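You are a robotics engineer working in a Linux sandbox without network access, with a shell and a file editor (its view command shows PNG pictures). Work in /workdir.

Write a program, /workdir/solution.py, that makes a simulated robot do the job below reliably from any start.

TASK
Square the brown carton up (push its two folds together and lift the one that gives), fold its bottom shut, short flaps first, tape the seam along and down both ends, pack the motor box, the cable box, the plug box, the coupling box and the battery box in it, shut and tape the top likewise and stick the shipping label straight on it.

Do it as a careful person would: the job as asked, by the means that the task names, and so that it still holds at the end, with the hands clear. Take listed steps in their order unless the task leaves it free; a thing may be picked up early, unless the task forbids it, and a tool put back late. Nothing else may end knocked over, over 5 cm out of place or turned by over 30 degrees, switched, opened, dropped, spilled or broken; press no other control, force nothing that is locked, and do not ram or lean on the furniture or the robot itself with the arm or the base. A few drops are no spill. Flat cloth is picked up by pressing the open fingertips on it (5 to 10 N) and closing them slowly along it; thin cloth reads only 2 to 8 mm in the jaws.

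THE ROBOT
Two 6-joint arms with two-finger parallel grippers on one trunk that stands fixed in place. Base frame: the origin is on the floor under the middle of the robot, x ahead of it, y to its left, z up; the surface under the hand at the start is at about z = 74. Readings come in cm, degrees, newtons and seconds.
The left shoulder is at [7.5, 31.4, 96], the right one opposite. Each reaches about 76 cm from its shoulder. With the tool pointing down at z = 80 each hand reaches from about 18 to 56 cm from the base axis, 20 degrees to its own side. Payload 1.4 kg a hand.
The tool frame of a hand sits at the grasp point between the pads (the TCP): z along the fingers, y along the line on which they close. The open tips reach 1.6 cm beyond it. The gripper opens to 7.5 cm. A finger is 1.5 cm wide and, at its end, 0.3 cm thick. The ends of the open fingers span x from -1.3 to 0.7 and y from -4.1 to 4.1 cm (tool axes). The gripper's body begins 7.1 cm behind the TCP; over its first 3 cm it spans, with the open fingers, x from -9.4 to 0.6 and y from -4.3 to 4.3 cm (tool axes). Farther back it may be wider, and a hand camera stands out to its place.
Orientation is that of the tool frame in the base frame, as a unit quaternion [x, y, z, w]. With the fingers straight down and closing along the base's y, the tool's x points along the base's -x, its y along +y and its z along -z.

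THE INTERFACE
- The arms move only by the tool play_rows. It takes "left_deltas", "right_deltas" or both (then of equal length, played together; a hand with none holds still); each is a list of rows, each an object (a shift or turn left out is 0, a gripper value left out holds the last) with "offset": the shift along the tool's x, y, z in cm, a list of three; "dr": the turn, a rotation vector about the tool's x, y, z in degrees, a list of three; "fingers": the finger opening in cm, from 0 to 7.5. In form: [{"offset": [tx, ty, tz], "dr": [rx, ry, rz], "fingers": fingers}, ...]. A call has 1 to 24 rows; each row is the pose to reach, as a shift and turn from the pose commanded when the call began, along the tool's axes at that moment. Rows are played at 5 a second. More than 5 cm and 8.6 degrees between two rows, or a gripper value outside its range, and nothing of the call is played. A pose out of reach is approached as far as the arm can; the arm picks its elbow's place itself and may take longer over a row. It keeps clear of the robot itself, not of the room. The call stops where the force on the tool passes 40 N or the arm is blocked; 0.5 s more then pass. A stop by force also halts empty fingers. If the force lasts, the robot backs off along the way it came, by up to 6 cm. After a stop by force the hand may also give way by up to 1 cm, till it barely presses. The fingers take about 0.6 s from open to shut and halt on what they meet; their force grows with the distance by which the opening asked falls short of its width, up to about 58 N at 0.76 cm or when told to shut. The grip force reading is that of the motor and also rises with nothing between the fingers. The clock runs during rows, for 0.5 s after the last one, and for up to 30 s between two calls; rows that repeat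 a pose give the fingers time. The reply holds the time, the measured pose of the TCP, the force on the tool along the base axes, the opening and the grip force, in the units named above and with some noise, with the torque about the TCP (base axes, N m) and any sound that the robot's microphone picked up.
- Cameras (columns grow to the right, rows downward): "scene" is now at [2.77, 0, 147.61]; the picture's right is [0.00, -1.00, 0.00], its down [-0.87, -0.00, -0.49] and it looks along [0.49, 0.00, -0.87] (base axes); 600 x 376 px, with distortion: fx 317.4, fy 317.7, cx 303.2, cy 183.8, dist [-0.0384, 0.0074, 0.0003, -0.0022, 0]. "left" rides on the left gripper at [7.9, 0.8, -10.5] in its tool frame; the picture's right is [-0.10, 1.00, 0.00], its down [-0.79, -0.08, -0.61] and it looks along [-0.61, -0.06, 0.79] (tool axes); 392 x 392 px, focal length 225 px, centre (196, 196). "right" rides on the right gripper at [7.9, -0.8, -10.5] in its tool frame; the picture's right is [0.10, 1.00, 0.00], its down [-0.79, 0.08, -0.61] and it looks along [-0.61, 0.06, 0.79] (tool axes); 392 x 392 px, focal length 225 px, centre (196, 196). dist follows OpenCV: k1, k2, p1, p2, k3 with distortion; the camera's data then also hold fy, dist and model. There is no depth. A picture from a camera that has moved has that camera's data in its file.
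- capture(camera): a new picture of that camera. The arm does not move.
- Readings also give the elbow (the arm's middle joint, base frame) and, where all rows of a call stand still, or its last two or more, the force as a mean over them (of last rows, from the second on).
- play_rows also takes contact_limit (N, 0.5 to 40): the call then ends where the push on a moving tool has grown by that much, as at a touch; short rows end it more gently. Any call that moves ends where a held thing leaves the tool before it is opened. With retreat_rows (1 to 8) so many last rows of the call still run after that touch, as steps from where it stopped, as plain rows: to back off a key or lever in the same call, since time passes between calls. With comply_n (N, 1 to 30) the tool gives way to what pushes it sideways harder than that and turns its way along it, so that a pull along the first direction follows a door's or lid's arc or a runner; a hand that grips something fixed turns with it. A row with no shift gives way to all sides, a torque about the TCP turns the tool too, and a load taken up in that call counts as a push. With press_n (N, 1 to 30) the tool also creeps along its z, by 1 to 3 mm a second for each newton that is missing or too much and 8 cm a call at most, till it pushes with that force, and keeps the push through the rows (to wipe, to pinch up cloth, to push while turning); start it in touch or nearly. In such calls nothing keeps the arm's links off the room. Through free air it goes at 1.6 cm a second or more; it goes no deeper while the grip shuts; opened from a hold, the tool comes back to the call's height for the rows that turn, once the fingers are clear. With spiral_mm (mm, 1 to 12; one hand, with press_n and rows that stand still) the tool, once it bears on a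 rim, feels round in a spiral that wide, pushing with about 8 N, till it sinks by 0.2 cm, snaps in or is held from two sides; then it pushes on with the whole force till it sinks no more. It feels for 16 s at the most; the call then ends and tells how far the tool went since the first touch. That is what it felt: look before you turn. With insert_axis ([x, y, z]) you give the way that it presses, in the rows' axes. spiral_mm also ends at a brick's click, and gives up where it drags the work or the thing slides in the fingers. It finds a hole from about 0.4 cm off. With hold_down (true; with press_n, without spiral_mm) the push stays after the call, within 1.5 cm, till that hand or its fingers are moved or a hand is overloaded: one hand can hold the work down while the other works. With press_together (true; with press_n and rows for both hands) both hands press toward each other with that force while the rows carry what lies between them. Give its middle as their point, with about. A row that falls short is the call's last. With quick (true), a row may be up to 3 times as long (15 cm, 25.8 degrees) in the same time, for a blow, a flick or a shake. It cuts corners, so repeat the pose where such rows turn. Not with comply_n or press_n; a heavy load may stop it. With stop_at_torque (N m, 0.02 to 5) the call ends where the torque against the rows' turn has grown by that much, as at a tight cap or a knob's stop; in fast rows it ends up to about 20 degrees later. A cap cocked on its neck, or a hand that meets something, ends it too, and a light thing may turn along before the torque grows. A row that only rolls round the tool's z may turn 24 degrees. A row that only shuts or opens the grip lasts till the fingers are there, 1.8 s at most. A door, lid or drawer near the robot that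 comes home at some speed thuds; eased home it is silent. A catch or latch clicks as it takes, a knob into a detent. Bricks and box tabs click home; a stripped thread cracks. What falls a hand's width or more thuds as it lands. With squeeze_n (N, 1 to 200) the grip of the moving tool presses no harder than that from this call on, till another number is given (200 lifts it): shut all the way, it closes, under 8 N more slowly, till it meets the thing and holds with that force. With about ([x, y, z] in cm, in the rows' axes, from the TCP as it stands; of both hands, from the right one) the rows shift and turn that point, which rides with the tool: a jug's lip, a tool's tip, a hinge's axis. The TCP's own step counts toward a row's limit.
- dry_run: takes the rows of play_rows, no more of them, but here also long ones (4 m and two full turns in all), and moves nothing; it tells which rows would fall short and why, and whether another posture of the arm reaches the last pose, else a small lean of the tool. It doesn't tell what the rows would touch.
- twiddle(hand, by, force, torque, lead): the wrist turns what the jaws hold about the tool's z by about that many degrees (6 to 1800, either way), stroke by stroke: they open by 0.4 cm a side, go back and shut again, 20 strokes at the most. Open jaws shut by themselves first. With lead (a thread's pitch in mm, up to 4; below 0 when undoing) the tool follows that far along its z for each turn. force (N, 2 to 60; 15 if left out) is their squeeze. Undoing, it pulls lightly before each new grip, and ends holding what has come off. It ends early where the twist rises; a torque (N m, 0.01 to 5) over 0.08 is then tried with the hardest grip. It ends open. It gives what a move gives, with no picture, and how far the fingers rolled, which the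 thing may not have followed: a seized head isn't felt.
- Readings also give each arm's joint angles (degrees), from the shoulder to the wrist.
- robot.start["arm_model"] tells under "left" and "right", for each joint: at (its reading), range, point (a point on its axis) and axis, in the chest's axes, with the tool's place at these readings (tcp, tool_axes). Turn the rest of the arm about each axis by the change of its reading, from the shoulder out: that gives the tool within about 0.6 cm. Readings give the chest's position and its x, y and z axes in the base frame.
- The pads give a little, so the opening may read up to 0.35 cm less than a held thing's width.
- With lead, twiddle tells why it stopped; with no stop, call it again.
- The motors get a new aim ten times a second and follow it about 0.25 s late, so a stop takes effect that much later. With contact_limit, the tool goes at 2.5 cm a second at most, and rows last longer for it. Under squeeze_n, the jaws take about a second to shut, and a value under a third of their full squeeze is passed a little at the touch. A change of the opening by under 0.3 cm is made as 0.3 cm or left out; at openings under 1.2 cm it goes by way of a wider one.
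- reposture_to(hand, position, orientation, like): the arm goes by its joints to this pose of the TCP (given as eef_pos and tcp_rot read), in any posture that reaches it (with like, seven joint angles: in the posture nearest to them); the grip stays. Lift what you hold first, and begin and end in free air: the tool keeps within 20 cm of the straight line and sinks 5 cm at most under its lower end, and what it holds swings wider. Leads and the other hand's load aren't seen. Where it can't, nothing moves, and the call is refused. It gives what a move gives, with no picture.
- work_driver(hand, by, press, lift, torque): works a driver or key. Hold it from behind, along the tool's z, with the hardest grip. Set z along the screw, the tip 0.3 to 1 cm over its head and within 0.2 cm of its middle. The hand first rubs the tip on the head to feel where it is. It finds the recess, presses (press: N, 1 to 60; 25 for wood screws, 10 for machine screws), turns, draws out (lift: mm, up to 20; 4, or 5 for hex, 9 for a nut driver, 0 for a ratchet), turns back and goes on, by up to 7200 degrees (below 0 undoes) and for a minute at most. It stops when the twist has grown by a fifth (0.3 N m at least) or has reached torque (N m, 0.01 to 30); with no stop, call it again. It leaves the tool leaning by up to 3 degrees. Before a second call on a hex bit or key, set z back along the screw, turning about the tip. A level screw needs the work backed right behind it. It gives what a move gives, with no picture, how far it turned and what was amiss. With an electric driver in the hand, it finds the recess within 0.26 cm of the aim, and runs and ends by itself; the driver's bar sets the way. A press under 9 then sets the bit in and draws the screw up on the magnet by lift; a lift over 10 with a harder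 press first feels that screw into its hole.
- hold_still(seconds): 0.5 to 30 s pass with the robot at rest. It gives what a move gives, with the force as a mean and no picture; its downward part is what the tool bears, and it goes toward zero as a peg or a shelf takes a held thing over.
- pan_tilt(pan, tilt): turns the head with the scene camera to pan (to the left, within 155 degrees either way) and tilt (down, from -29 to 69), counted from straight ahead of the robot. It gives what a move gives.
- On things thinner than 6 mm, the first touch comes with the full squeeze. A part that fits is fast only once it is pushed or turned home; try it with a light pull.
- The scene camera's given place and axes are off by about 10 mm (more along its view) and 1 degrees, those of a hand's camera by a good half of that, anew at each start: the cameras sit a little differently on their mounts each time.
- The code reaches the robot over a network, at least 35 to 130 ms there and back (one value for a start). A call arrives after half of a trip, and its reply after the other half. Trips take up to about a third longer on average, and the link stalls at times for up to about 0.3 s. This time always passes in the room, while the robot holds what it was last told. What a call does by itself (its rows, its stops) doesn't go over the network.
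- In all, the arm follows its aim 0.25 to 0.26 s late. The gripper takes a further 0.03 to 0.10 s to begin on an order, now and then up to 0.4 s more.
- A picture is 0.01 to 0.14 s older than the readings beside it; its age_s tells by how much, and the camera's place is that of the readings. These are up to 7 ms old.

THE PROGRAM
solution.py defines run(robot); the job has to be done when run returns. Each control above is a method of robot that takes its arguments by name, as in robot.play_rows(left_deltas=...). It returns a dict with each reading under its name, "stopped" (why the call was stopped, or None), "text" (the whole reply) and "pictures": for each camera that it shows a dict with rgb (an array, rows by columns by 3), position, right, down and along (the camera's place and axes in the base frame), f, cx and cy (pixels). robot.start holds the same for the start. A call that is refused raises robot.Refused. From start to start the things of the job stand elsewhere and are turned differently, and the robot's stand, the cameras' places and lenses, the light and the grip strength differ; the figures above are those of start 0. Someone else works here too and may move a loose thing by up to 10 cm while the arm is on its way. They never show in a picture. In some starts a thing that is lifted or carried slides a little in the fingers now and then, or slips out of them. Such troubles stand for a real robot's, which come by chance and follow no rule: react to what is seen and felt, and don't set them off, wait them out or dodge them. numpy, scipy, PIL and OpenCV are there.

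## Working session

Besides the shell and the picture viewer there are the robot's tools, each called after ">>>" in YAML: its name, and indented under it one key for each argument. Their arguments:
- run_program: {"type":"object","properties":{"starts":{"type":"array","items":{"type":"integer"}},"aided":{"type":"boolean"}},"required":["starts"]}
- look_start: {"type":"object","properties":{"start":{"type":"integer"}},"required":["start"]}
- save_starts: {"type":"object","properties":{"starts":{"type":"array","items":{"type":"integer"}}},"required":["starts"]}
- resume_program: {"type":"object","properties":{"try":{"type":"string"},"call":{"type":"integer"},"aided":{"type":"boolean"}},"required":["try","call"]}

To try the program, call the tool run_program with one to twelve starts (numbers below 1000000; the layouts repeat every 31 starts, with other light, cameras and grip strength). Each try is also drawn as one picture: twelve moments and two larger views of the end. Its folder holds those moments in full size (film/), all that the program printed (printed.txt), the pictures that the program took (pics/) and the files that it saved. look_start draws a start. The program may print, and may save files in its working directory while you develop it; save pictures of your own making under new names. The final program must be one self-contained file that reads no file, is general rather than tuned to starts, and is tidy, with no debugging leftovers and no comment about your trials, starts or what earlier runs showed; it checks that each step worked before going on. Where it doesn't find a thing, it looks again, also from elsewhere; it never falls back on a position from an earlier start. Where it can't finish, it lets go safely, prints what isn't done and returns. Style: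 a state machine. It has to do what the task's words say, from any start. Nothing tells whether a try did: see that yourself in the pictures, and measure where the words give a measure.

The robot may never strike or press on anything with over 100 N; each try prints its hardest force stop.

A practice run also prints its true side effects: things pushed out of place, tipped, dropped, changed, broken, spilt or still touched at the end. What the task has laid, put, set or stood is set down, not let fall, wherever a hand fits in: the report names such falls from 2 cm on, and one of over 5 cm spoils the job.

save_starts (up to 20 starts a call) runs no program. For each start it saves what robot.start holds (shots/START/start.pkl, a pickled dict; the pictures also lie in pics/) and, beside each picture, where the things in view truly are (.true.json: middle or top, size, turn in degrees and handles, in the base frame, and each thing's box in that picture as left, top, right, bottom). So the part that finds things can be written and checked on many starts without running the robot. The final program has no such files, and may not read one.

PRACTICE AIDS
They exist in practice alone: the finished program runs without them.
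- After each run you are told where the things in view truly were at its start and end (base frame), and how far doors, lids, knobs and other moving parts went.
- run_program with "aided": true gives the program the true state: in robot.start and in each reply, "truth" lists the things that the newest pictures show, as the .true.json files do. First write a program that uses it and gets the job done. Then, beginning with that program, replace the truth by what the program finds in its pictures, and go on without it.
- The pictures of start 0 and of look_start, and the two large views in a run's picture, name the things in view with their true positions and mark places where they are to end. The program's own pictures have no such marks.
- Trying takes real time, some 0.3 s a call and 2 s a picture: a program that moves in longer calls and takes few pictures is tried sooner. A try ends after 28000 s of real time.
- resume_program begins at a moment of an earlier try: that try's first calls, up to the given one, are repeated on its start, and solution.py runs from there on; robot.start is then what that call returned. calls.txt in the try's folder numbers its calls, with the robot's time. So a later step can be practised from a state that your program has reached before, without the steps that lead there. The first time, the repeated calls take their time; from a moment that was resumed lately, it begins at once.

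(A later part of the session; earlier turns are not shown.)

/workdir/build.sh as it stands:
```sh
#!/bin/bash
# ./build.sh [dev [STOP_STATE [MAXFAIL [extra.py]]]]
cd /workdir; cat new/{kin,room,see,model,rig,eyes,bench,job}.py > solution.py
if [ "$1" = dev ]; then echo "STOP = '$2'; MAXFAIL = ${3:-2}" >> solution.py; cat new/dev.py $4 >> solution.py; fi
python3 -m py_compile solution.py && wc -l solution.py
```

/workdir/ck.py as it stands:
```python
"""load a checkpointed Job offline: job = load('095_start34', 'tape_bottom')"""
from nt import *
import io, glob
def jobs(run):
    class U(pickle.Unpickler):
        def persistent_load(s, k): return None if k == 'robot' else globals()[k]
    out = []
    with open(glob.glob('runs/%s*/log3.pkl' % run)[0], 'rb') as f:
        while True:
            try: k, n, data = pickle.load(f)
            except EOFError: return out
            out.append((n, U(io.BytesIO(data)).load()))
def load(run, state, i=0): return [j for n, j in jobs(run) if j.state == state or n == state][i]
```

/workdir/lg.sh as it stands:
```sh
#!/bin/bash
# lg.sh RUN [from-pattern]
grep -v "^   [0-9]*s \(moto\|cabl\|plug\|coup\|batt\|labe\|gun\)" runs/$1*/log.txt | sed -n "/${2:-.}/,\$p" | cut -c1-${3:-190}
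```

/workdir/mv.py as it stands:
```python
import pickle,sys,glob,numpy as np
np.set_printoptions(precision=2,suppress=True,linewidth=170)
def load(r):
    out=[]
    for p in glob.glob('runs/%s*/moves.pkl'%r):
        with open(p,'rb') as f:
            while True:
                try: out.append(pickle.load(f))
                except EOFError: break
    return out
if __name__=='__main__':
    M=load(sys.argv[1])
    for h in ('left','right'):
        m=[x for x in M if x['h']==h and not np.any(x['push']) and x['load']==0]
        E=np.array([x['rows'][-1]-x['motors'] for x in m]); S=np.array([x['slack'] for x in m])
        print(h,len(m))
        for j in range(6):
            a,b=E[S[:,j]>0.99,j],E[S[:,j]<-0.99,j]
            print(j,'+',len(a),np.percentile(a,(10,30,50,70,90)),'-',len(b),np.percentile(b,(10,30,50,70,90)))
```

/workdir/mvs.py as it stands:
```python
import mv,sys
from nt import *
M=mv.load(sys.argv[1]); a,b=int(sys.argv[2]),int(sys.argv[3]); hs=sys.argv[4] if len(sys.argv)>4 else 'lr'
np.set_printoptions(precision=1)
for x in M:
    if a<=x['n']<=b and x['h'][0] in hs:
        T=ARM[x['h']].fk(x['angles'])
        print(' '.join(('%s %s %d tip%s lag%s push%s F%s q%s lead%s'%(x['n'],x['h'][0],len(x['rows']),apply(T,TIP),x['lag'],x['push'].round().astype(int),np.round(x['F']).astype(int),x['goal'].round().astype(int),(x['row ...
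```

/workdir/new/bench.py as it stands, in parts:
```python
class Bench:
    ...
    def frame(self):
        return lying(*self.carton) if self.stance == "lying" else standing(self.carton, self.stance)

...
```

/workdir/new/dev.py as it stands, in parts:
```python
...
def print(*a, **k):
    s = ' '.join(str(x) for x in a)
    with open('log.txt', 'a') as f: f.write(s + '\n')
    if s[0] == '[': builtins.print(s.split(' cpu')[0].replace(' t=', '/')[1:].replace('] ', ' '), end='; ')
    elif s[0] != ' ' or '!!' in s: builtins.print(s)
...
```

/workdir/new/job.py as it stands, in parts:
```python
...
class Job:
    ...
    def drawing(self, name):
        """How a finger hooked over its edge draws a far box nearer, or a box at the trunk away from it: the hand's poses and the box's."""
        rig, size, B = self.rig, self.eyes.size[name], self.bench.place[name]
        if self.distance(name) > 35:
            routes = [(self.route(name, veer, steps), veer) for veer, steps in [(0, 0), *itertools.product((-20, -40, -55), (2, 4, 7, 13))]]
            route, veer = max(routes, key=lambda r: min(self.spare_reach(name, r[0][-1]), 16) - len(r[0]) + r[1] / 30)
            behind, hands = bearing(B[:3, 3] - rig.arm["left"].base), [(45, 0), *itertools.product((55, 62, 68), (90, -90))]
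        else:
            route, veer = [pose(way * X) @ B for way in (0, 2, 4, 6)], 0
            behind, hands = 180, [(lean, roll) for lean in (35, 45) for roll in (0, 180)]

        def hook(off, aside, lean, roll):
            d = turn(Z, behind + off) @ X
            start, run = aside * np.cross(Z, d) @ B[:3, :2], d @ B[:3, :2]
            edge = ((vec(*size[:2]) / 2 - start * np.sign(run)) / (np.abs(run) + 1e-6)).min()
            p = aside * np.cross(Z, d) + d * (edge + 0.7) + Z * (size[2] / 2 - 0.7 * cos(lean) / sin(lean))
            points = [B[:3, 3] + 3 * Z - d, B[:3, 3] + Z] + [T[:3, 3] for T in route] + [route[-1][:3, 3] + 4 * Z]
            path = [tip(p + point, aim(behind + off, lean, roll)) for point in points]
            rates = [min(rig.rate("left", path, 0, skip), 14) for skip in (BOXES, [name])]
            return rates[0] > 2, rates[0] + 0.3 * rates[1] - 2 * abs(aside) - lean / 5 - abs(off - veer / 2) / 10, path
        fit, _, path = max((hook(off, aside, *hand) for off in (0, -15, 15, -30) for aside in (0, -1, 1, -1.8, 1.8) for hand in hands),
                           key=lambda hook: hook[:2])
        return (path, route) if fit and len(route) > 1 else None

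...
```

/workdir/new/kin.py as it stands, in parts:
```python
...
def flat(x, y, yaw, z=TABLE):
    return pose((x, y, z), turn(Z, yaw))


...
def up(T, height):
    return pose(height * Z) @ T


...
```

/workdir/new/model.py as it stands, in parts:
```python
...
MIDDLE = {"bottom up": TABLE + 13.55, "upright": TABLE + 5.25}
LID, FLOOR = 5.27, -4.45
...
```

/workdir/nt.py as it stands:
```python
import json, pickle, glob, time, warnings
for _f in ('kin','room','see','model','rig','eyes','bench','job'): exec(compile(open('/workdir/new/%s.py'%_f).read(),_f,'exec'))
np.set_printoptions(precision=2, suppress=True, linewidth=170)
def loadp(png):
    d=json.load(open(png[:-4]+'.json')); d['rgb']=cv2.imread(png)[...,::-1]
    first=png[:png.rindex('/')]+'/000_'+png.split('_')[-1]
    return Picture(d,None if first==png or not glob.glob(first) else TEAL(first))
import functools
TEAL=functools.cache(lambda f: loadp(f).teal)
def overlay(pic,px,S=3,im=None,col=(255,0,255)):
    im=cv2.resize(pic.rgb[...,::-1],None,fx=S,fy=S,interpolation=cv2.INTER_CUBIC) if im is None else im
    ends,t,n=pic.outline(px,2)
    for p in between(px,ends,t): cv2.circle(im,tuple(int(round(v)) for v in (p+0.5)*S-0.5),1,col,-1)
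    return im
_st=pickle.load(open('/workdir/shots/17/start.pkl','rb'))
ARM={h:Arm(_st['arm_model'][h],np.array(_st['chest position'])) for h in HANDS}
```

>>> resume_program:
  try: "136_start40"
  call: 333

```text
start 40: the program ran to its end; ended at 878 s after 151 calls; force stops 0; side effects: none; picture: runs/137_start40/film.png
truly, at the start (base frame, cm): brown carton middle [38.2, -6.5, 74.2], turned -119.0 degrees; motor box middle [27.6, 24.0, 76.1], turned 82.0 degrees; brown carton inside top [34.3, -4.3, 82.8], turned -119.0 degrees; cable box middle [55.2, 19.6, 75.8], turned 166.0 degrees; plug box middle [48.9, 30.2, 75.6], turned 75.0 degrees; coupling box middle [21.8, 11.8, 76.0], turned -151.0 degrees; battery box middle [59.1, 7.3, 75.3], turned 163.0 degrees; shipping label middle [61.0, -43.6, 81.5], turned -56.0 degrees; brown carton back wall middle [29.8, -21.3, 75.2], turned to 178.0 degrees (shut 90.0, open 0.0); brown carton back bottom flap middle [21.7, -16.7, 75.2], turned to 0.0 degrees (shut 90.0, open 0.0); brown carton front bottom flap middle [30.0, -1.9, 74.2], turned to 0.0 degrees (shut 90.0, open 0.0); brown carton left wall middle [39.9, -3.5, 74.9], turned to 2.0 degrees (shut 90.0, open 0.0); brown carton back top flap middle [38.0, -25.9, 75.2], turned to 0.0 degrees (shut 90.0, open 0.0); brown carton left bottom flap middle [32.0, 1.0, 74.9], turned to 0.0 degrees (shut 90.0, open 0.0); brown carton front top flap middle [46.3, -11.1, 74.2], turned to 0.0 degrees (shut 90.0, open 0.0); brown carton left top flap middle [47.7, -7.9, 74.9], turned to 0.0 degrees (shut 90.0, open 0.0)
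truly, at the end (base frame, cm): brown carton middle [37.4, -6.6, 79.2], turned 146.0 degrees; motor box middle [41.9, 5.7, 76.8], turned -34.0 degrees; brown carton inside top [42.3, 0.6, 74.8], turned 146.0 degrees; cable box middle [36.1, -0.5, 76.5], turned 146.0 degrees; plug box middle [50.5, 0.4, 76.3], turned -34.0 degrees; coupling box middle [43.3, -3.9, 76.7], turned -123.0 degrees; battery box middle [46.7, -7.2, 76.0], turned -123.0 degrees; shipping label middle [61.0, -43.6, 81.5], turned -56.0 degrees; brown carton left top flap middle [52.6, -6.3, 88.2], turned to -1.5 degrees (shut 90.0, open 0.0); brown carton front top flap middle [37.5, -6.6, 88.6], turned to 0.8 degrees (shut 90.0, open 0.0); brown carton back top flap middle [47.3, 7.6, 88.6], turned to 0.7 degrees (shut 90.0, open 0.0); brown carton right top flap middle [32.2, 7.4, 88.2], turned to -1.3 degrees (shut 90.0, open 0.0); brown carton left wall middle [52.5, -6.3, 79.2], turned to 91.0 degrees (shut 90.0, open 0.0); red tape gun middle [37.9, -52.2, 76.9], turned 34.0 degrees; brown carton back wall middle [47.4, 7.6, 79.2], turned to 89.0 degrees (shut 90.0, open 0.0); brown carton left bottom flap middle [49.0, -3.8, 74.5], turned to 89.8 degrees (shut 90.0, open 0.0)
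truly, parts that move: brown carton back wall turns from 90 (shut) to 0 (open) degrees: 178 at the start, 45 to 178 on the way, 89 at the end; brown carton back bottom flap turns from 90 (shut) to 0 (open) degrees: 0 at the start, 0 to 90.1 on the way, 90 at the end; brown carton front bottom flap turns from 90 (shut) to 0 (open) degrees: 0 at the start, 0 to 90.4 on the way, 90.1 at the end; brown carton left wall turns from 90 (shut) to 0 (open) degrees: 2 at the start, 2 to 135 on the way, 91 at the end; brown carton back top flap turns from 90 (shut) to 0 (open) degrees: 0 at the start, 0 to 2.3 on the way, 0.7 at the end; brown carton left bottom flap turns from 90 (shut) to 0 (open) degrees: 0 at the start, 0 to 158 on the way, 89.8 at the end; brown carton front top flap turns from 90 (shut) to 0 (open) degrees: 0 at the start, -0.3 to 1.5 on the way, 0.8 at the end; brown carton left top flap turns from 90 (shut) to 0 (open) degrees: 0 at the start, -1.5 to 0.5 on the way, -1.5 at the end
334/632 pack;    !! call 336 short {'left': (array([ 17.,  25.,   0., 129.,  55.,  99., -10.]), array([20.5, 29.1, 81.9]))}
Could not pack the boxes: a move was cut short (left hand out of reach, approached as far as the arm can: row 17 (row 17: the arm would meet the robot's body; short by 0.7 cm and 4.0 degrees)).
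343/648 pack; 349/658 pack; 370/693 pack; 394/732 pack; 415/768 pack; 437/803 pack; Could not pack the boxes: the battery has slid in the fingers.
466/848 pack; 484/878 top_short;
```

```bash
cd /workdir; ./lg.sh 137_start40 " pack" 170 | head -40; python3 mvs.py 137_start40 334 349 l; grep -n "^559\|^558\|^560" runs/136_start36/calls.txt | cut -c1-400
```

```text
[334 t=632] pack cpu1
   335s carton [ 42   0 -34  91   2   1   1   1]  q0.88
   !! call 336 short {'left': (array([ 17.,  25.,   0., 129.,  55.,  99., -10.]), array([20.5, 29.1, 81.9]))}
Could not pack the boxes: a move was cut short (left hand out of reach, approached as far as the arm can: row 17 (row 17: the arm would meet the robot's body; short by 0.
[343 t=648] pack cpu2
   344s carton [ 42   0 -34  91   2   1   1   1]  q0.90
   346H moto(20 27 82) q0.76
[349 t=658] pack cpu3
   351s carton [ 42   0 -34  91   2   1   1   2]  q0.90
   353H moto(24 26 60) q0.99
   362 held motor [-0.1 -0.   0.3] [-0.  -5.6 -0.6] q0.79
[370 t=693] pack cpu5
   372s carton [ 42   1 -34  91   3   1   0   1]  q0.88
   377H cabl(47 42 16) q0.97
   384 held cable [ 0.1 -0.   0.2] [ 0.2  2.2 -0.3] q0.71
[394 t=732] pack cpu6
   396s carton [ 42   1 -34  91   3   1   1   0]  q0.89
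   398H plug(58 34 4) q0.95
   408 held plug [ 0.4 -0.  -0.1] [ 0.4 -4.4 -0.4] q0.70
[415 t=768] pack cpu8
   417s carton [ 42   1 -34  91   2  -1   1   0]  q0.88
   419H coup(34 39 48) q0.88
   430 held coupling [ 0.2 -0.1 -0.1] [-0.1 -5.8 -0.1] q0.56
[437 t=803] pack cpu9
   439s carton [ 42   1 -34  91   2  -1   1   0]  q0.87
   441H batt(59 45 -16) q0.93
   450 held battery [ 1.6 -0.1  1.5] [ 0.7  9.7 -1.1] q0.50
Could not pack the boxes: the battery has slid in the fingers.
[466 t=848] pack cpu11
   467s carton [ 42   1 -34  91   2  -1   1   0]  q0.87
   469H batt(60 45 -14) q0.93
   477 held battery [ 0.2 -0.   0. ] [ 1.   0.7 -2. ] q0.63
[484 t=878] top_short cpu13
337 l 2 tip[18.6 29. 81. ] lag[-0.2 0.1 0.1] push[0 0 0] F[1 1 1] q[16 25 129 57 96 -7] lead[0 0 0 0 0 0]
338 l 11 tip[25.2 33.3 85. ] lag[-0.2 0.3 0. ] push[0 0 0] F[-5 -1 1] q[ 6 28 111 71 102 -17] lead[-1 0 -1 0 0 0]
341 l 16 tip[24.3 51.3 94.1] lag[0.6 0.2 0.3] push[0 0 0] F[1 0 -2] q[-50 0 110 60 90 0] lead[-3 -3 1 -3 -3 1]
345 l 17 tip[17.7 29.4 80.8] lag[-0. 0. 0.1] push[0 0 0] F[1 1 2] q[18 27 130 57 97 -10] lead[1 1 1 1 1 -1]
347 l 2 tip[16.6 30.2 78.8] lag[0.1 0.1 0.1] push[0 0 0] F[0 -2 2] q[17 29 134 51 97 -10] lead[0 1 1 -2 1 -1]
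348 l 11 tip[22.5 30.1 81.6] lag[0.1 0. -0. ] push[0 0 0] F[0 -1 -3] q[13 32 118 64 99 -13] lead[0 -1 -1 1 1 -1]
558:558 1058.2 s play_rows
559:559 1059.2 s play_rows
560:560 1060.2 s play_rows
```

```bash
cd /workdir; sed -i 's/for lean in (35, 45) for roll in (0, 180)\]/for lean in (35, 45, 55) for roll in (0, 180)]/' new/job.py; grep -n "call 559" runs/136_start36/log.txt | cut -c1-1500; python3 mvs.py 136_start36 589 596 r; python3 sight.py 136_start36 555 591; cat mvs.py
```

```text
104:   !! call 559 stopped: stopped in row 3 (right hand): the force on the tool passed its limit at 40 N (the readings are from after the stop); the commanded pose is now the measured one
590 r 25 tip[58.5 -42.2 82.9] lag[0. 0. -0.] push[0 0 0] F[1 -1 4] q[-12 42 129 -58 79 -94] lead[1 1 1 -2 0 -1]
592 r 3 tip[61.5 -42.3 82.1] lag[0.1 0.2 0.2] push[0 0 0] F[-5 1 3] q[-12 47 120 -54 79 -95] lead[0 1 -1 2 -1 -1]
593 r 3 tip[64.2 -41.7 81.7] lag[0. 0. 0.2] push[0 0 0] F[-7 1 3] q[-10 50 113 -51 80 -94] lead[0 2 -1 2 1 1]
594 r 6 tip[64.4 -41.8 82. ] lag[0.3 -0.1 0.5] push[0 0 0] F[-7 1 5] q[-10 50 113 -51 80 -94] lead[0 1 -1 2 0 1]
595 r 11 tip[56.5 -43.6 87.7] lag[0.1 0.2 -0.2] push[0 0 0] F[6 -1 -5] q[-16 29 133 -49 75 -96] lead[-1 -2 1 2 -1 -1]
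596 r 19 tip[45.1 -0.7 94.1] lag[0. 0.1 0.2] push[0 0 0] F[1 0 3] q[55 24 124 -31 135 -71] lead[0 1 1 1 1 -1]
import mv,sys
from nt import *
M=mv.load(sys.argv[1]); a,b=int(sys.argv[2]),int(sys.argv[3]); hs=sys.argv[4] if len(sys.argv)>4 else 'lr'
np.set_printoptions(precision=1)
for x in M:
    if a<=x['n']<=b and x['h'][0] in hs:
        T=ARM[x['h']].fk(x['angles'])
        print(' '.join(('%s %s %d tip%s lag%s push%s F%s q%s lead%s'%(x['n'],x['h'][0],len(x['rows']),apply(T,TIP),x['lag'],x['push'].round().astype(int),np.round(x['F']).astype(int),x['goal'].round().astype(int),(x['rows'][-1]-x['motors']).round().astype(int))).replace('[ ','[').split()))
```

View /workdir/view/a.png

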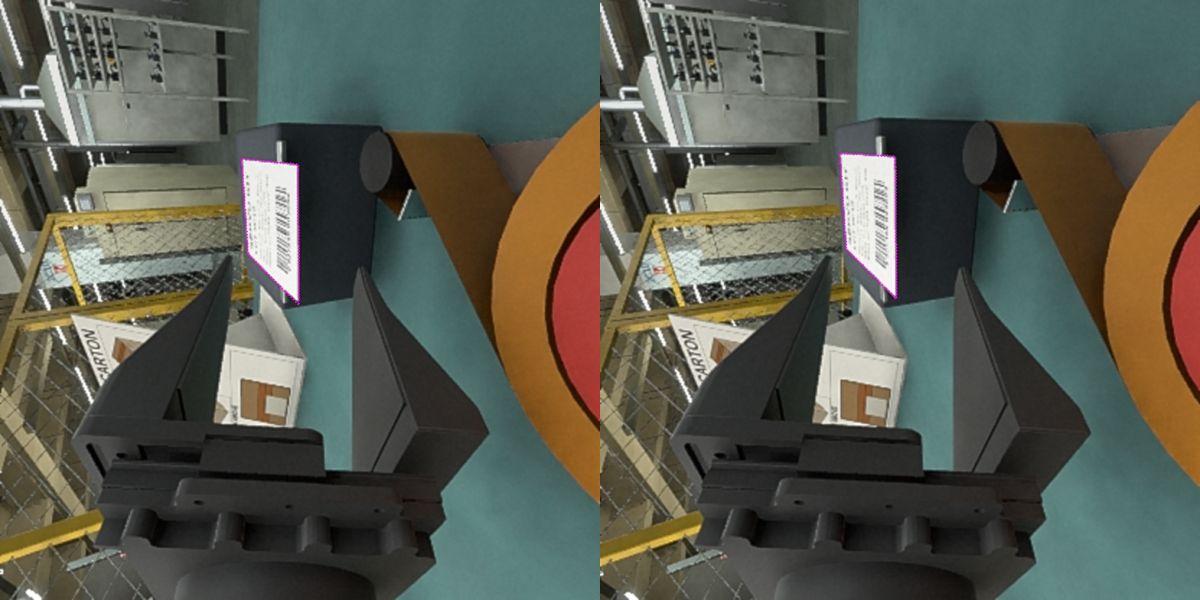

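```bash
cd /workdir; cat > a_.py <<'E'
import mv
from ck import *
M=mv.load('136_start37')
for a,b,ck in ((270,290,251),(324,344,309)):
    top=flat(45,-2.3,-33,MIDDLE['bottom up']+LID)
    j=load('136_start37',ck); C=up(j.bench.frame(),LID) 
    for x in M:
        if a<=x['n']<=b and x['h']=='right':
            print(x['n'],len(x['rows']),'lag',(C[:3,:3].T@x['lag']).round(1),'push',(C[:3,:3].T@x['push']).round(1),'F',(C[:3,:3].T@np.array(x['F'])).round(0), x.get('heard'))
print(M[0].keys())
E
python3 a_.py; cat exp/t1.py | head -30
```

```text
273 3 lag [-0.2  0.1 -0.2] push [0. 0. 0.] F [ 8.  6. -2.] None
274 2 lag [ 0.2  0.1 -0. ] push [0. 0. 0.] F [9. 7. 0.] None
275 2 lag [ 0.  -0.2 -0.2] push [0. 0. 0.] F [ 9.  7. -2.] None
276 2 lag [0.2 0.  0. ] push [0. 0. 0.] F [ 8.  8. -0.] None
277 9 lag [-0.3  0.5  0.2] push [-7.   0.1  0.7] F [ -0.  -7. -11.] None
278 8 lag [-0.7  0.2  0.2] push [-0.5  0.   0. ] F [9. 7. 2.] None
279 15 lag [-0.8 -0.4 -0.6] push [-1.  0. -8.] F [5. 4. 6.] None
281 13 lag [-0.8  0.  -0.5] push [-1.  0. -8.] F [2. 5. 5.] None
282 16 lag [-0.5  0.3 -0.3] push [-1.  0. -7.] F [2. 0. 6.] None
285 2 lag [-1.6  0.4 -1.5] push [-1.  0. -6.] F [-1.  1. -0.] None
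286 2 lag [-1.8  0.5 -1.9] push [-0.7  0.  -3. ] F [ 4. -6. -5.] None
287 6 lag [ 0.6 -0.9 -0.2] push [ 7.  -0.1 -0.5] F [-6. -1.  0.] None
288 4 lag [ 0.7 -0.6  0. ] push [ 8.  -0.1 -0.7] F [-9. -1. -1.] None
289 6 lag [-0.2  0.4  0.3] push [0. 0. 0.] F [ 1. -0. -8.] None
290 8 lag [-0.2  0.3  0.5] push [0. 0. 0.] F [-1. -1. -9.] None
327 3 lag [-0.3 -0.1 -0.3] push [0. 0. 0.] F [10.  7. -1.] None
328 2 lag [ 0.1 -0.2 -0.3] push [0. 0. 0.] F [ 8.  5. -3.] None
329 2 lag [0.2 0.  0.2] push [0. 0. 0.] F [10.  7. -1.] None
330 2 lag [0.1 0.1 0.2] push [0. 0. 0.] F [ 9.  7. -0.] None
331 9 lag [-0.3  0.7  0.5] push [-7.  -0.   0.7] F [  1.  -6. -10.] None
332 8 lag [-0.7  0.2 -0. ] push [-0.5 -0.   0. ] F [9. 7. 2.] None
333 15 lag [-0.6 -0.3 -0.7] push [-1. -0. -8.] F [5. 5. 6.] None
335 13 lag [-0.7  0.  -0.5] push [-1. -0. -8.] F [2. 5. 5.] None
336 16 lag [-0.5  0.2 -0.2] push [-1. -0. -7.] F [1. 0. 5.] None
339 2 lag [-1.6  0.5 -1.5] push [-1. -0. -6.] F [-0. -0. -1.] None
340 2 lag [-1.7  0.5 -2.2] push [-0.7 -0.  -3. ] F [ 4. -5. -4.] None
341 6 lag [ 0.7 -0.9 -0.2] push [ 7.   0.  -0.5] F [-7.  0.  0.] None
342 4 lag [ 0.8 -0.5  0. ] push [ 8.   0.  -0.7] F [-9. -1. -0.] None
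343 6 lag [-0.2  0.3  0.2] push [0. 0. 0.] F [ 0.  1. -9.] None
344 8 lag [-0.1  0.3  0.4] push [0. 0. 0.] F [-0. -1. -9.] None
dict_keys(['n', 'h', 'rows', 'motors', 'goal', 'angles', 'slack', 'trim', 'push', 'load', 'lag', 'F'])
def patch(job):
    e=job.eyes
    if not hasattr(e,'teal'): e.teal={n:Picture(job.rig.robot.capture(camera=n)['pictures'][n]).teal for n in ('scene','left','right')}
    globals()['JOB']=job
_follow=Rig.follow
def follow(g,paths,**k):
    b=JOB.bench
    if k.get('deg')!=3: return _follow(g,paths,**k)
    for T,F in zip(paths['right'],k['push']['right']) if SPLIT else [(None,None)]:
        pass
        _follow(g,{'right':[T]},step=1,deg=3,push={'right':[F]}) if SPLIT else _follow(g,paths,**k)
        JOB.eyes.capture('scene'); t=g.robot.truth.get('red tape gun'); S=inv(up(b.frame(),LID)); G=g.now['right']@inv(b.hold[2]); s=''
        if t:
            c=vec(*t['centre']); d=unit(t['handles'][0]-c); d0=G[:3,:3]@unit(vec(-9.3,-1.7,0)); w=np.cross(d0,d)
            P=S@pose(c,turn(w,math.degrees(math.asin(np.linalg.norm(w))))@G[:3,:3]); s='true %s %.0f'%(apply(P,(14.1,-5,0)),math.degrees(math.atan2(-P[2,0],-P[0,0])))
        t=g.robot.truth.get('brown carton inside')
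        print('  ',g.robot.n,'aim',apply(S,apply(g.aimed('right'),g.point['right'])),S[:3,:3]@g.push['right'],'read',apply(S@G,ROLLER),s,'F',(S[:3,:3]@g.robot.last['right_force']).round(),g.robot.last.get("heard"),t and (t['top'],t['yaw']))
Rig.follow=follow
SPLIT=False
```

```bash
cd /workdir; ./build.sh dev none 4
```

```text
2122 solution.py
```

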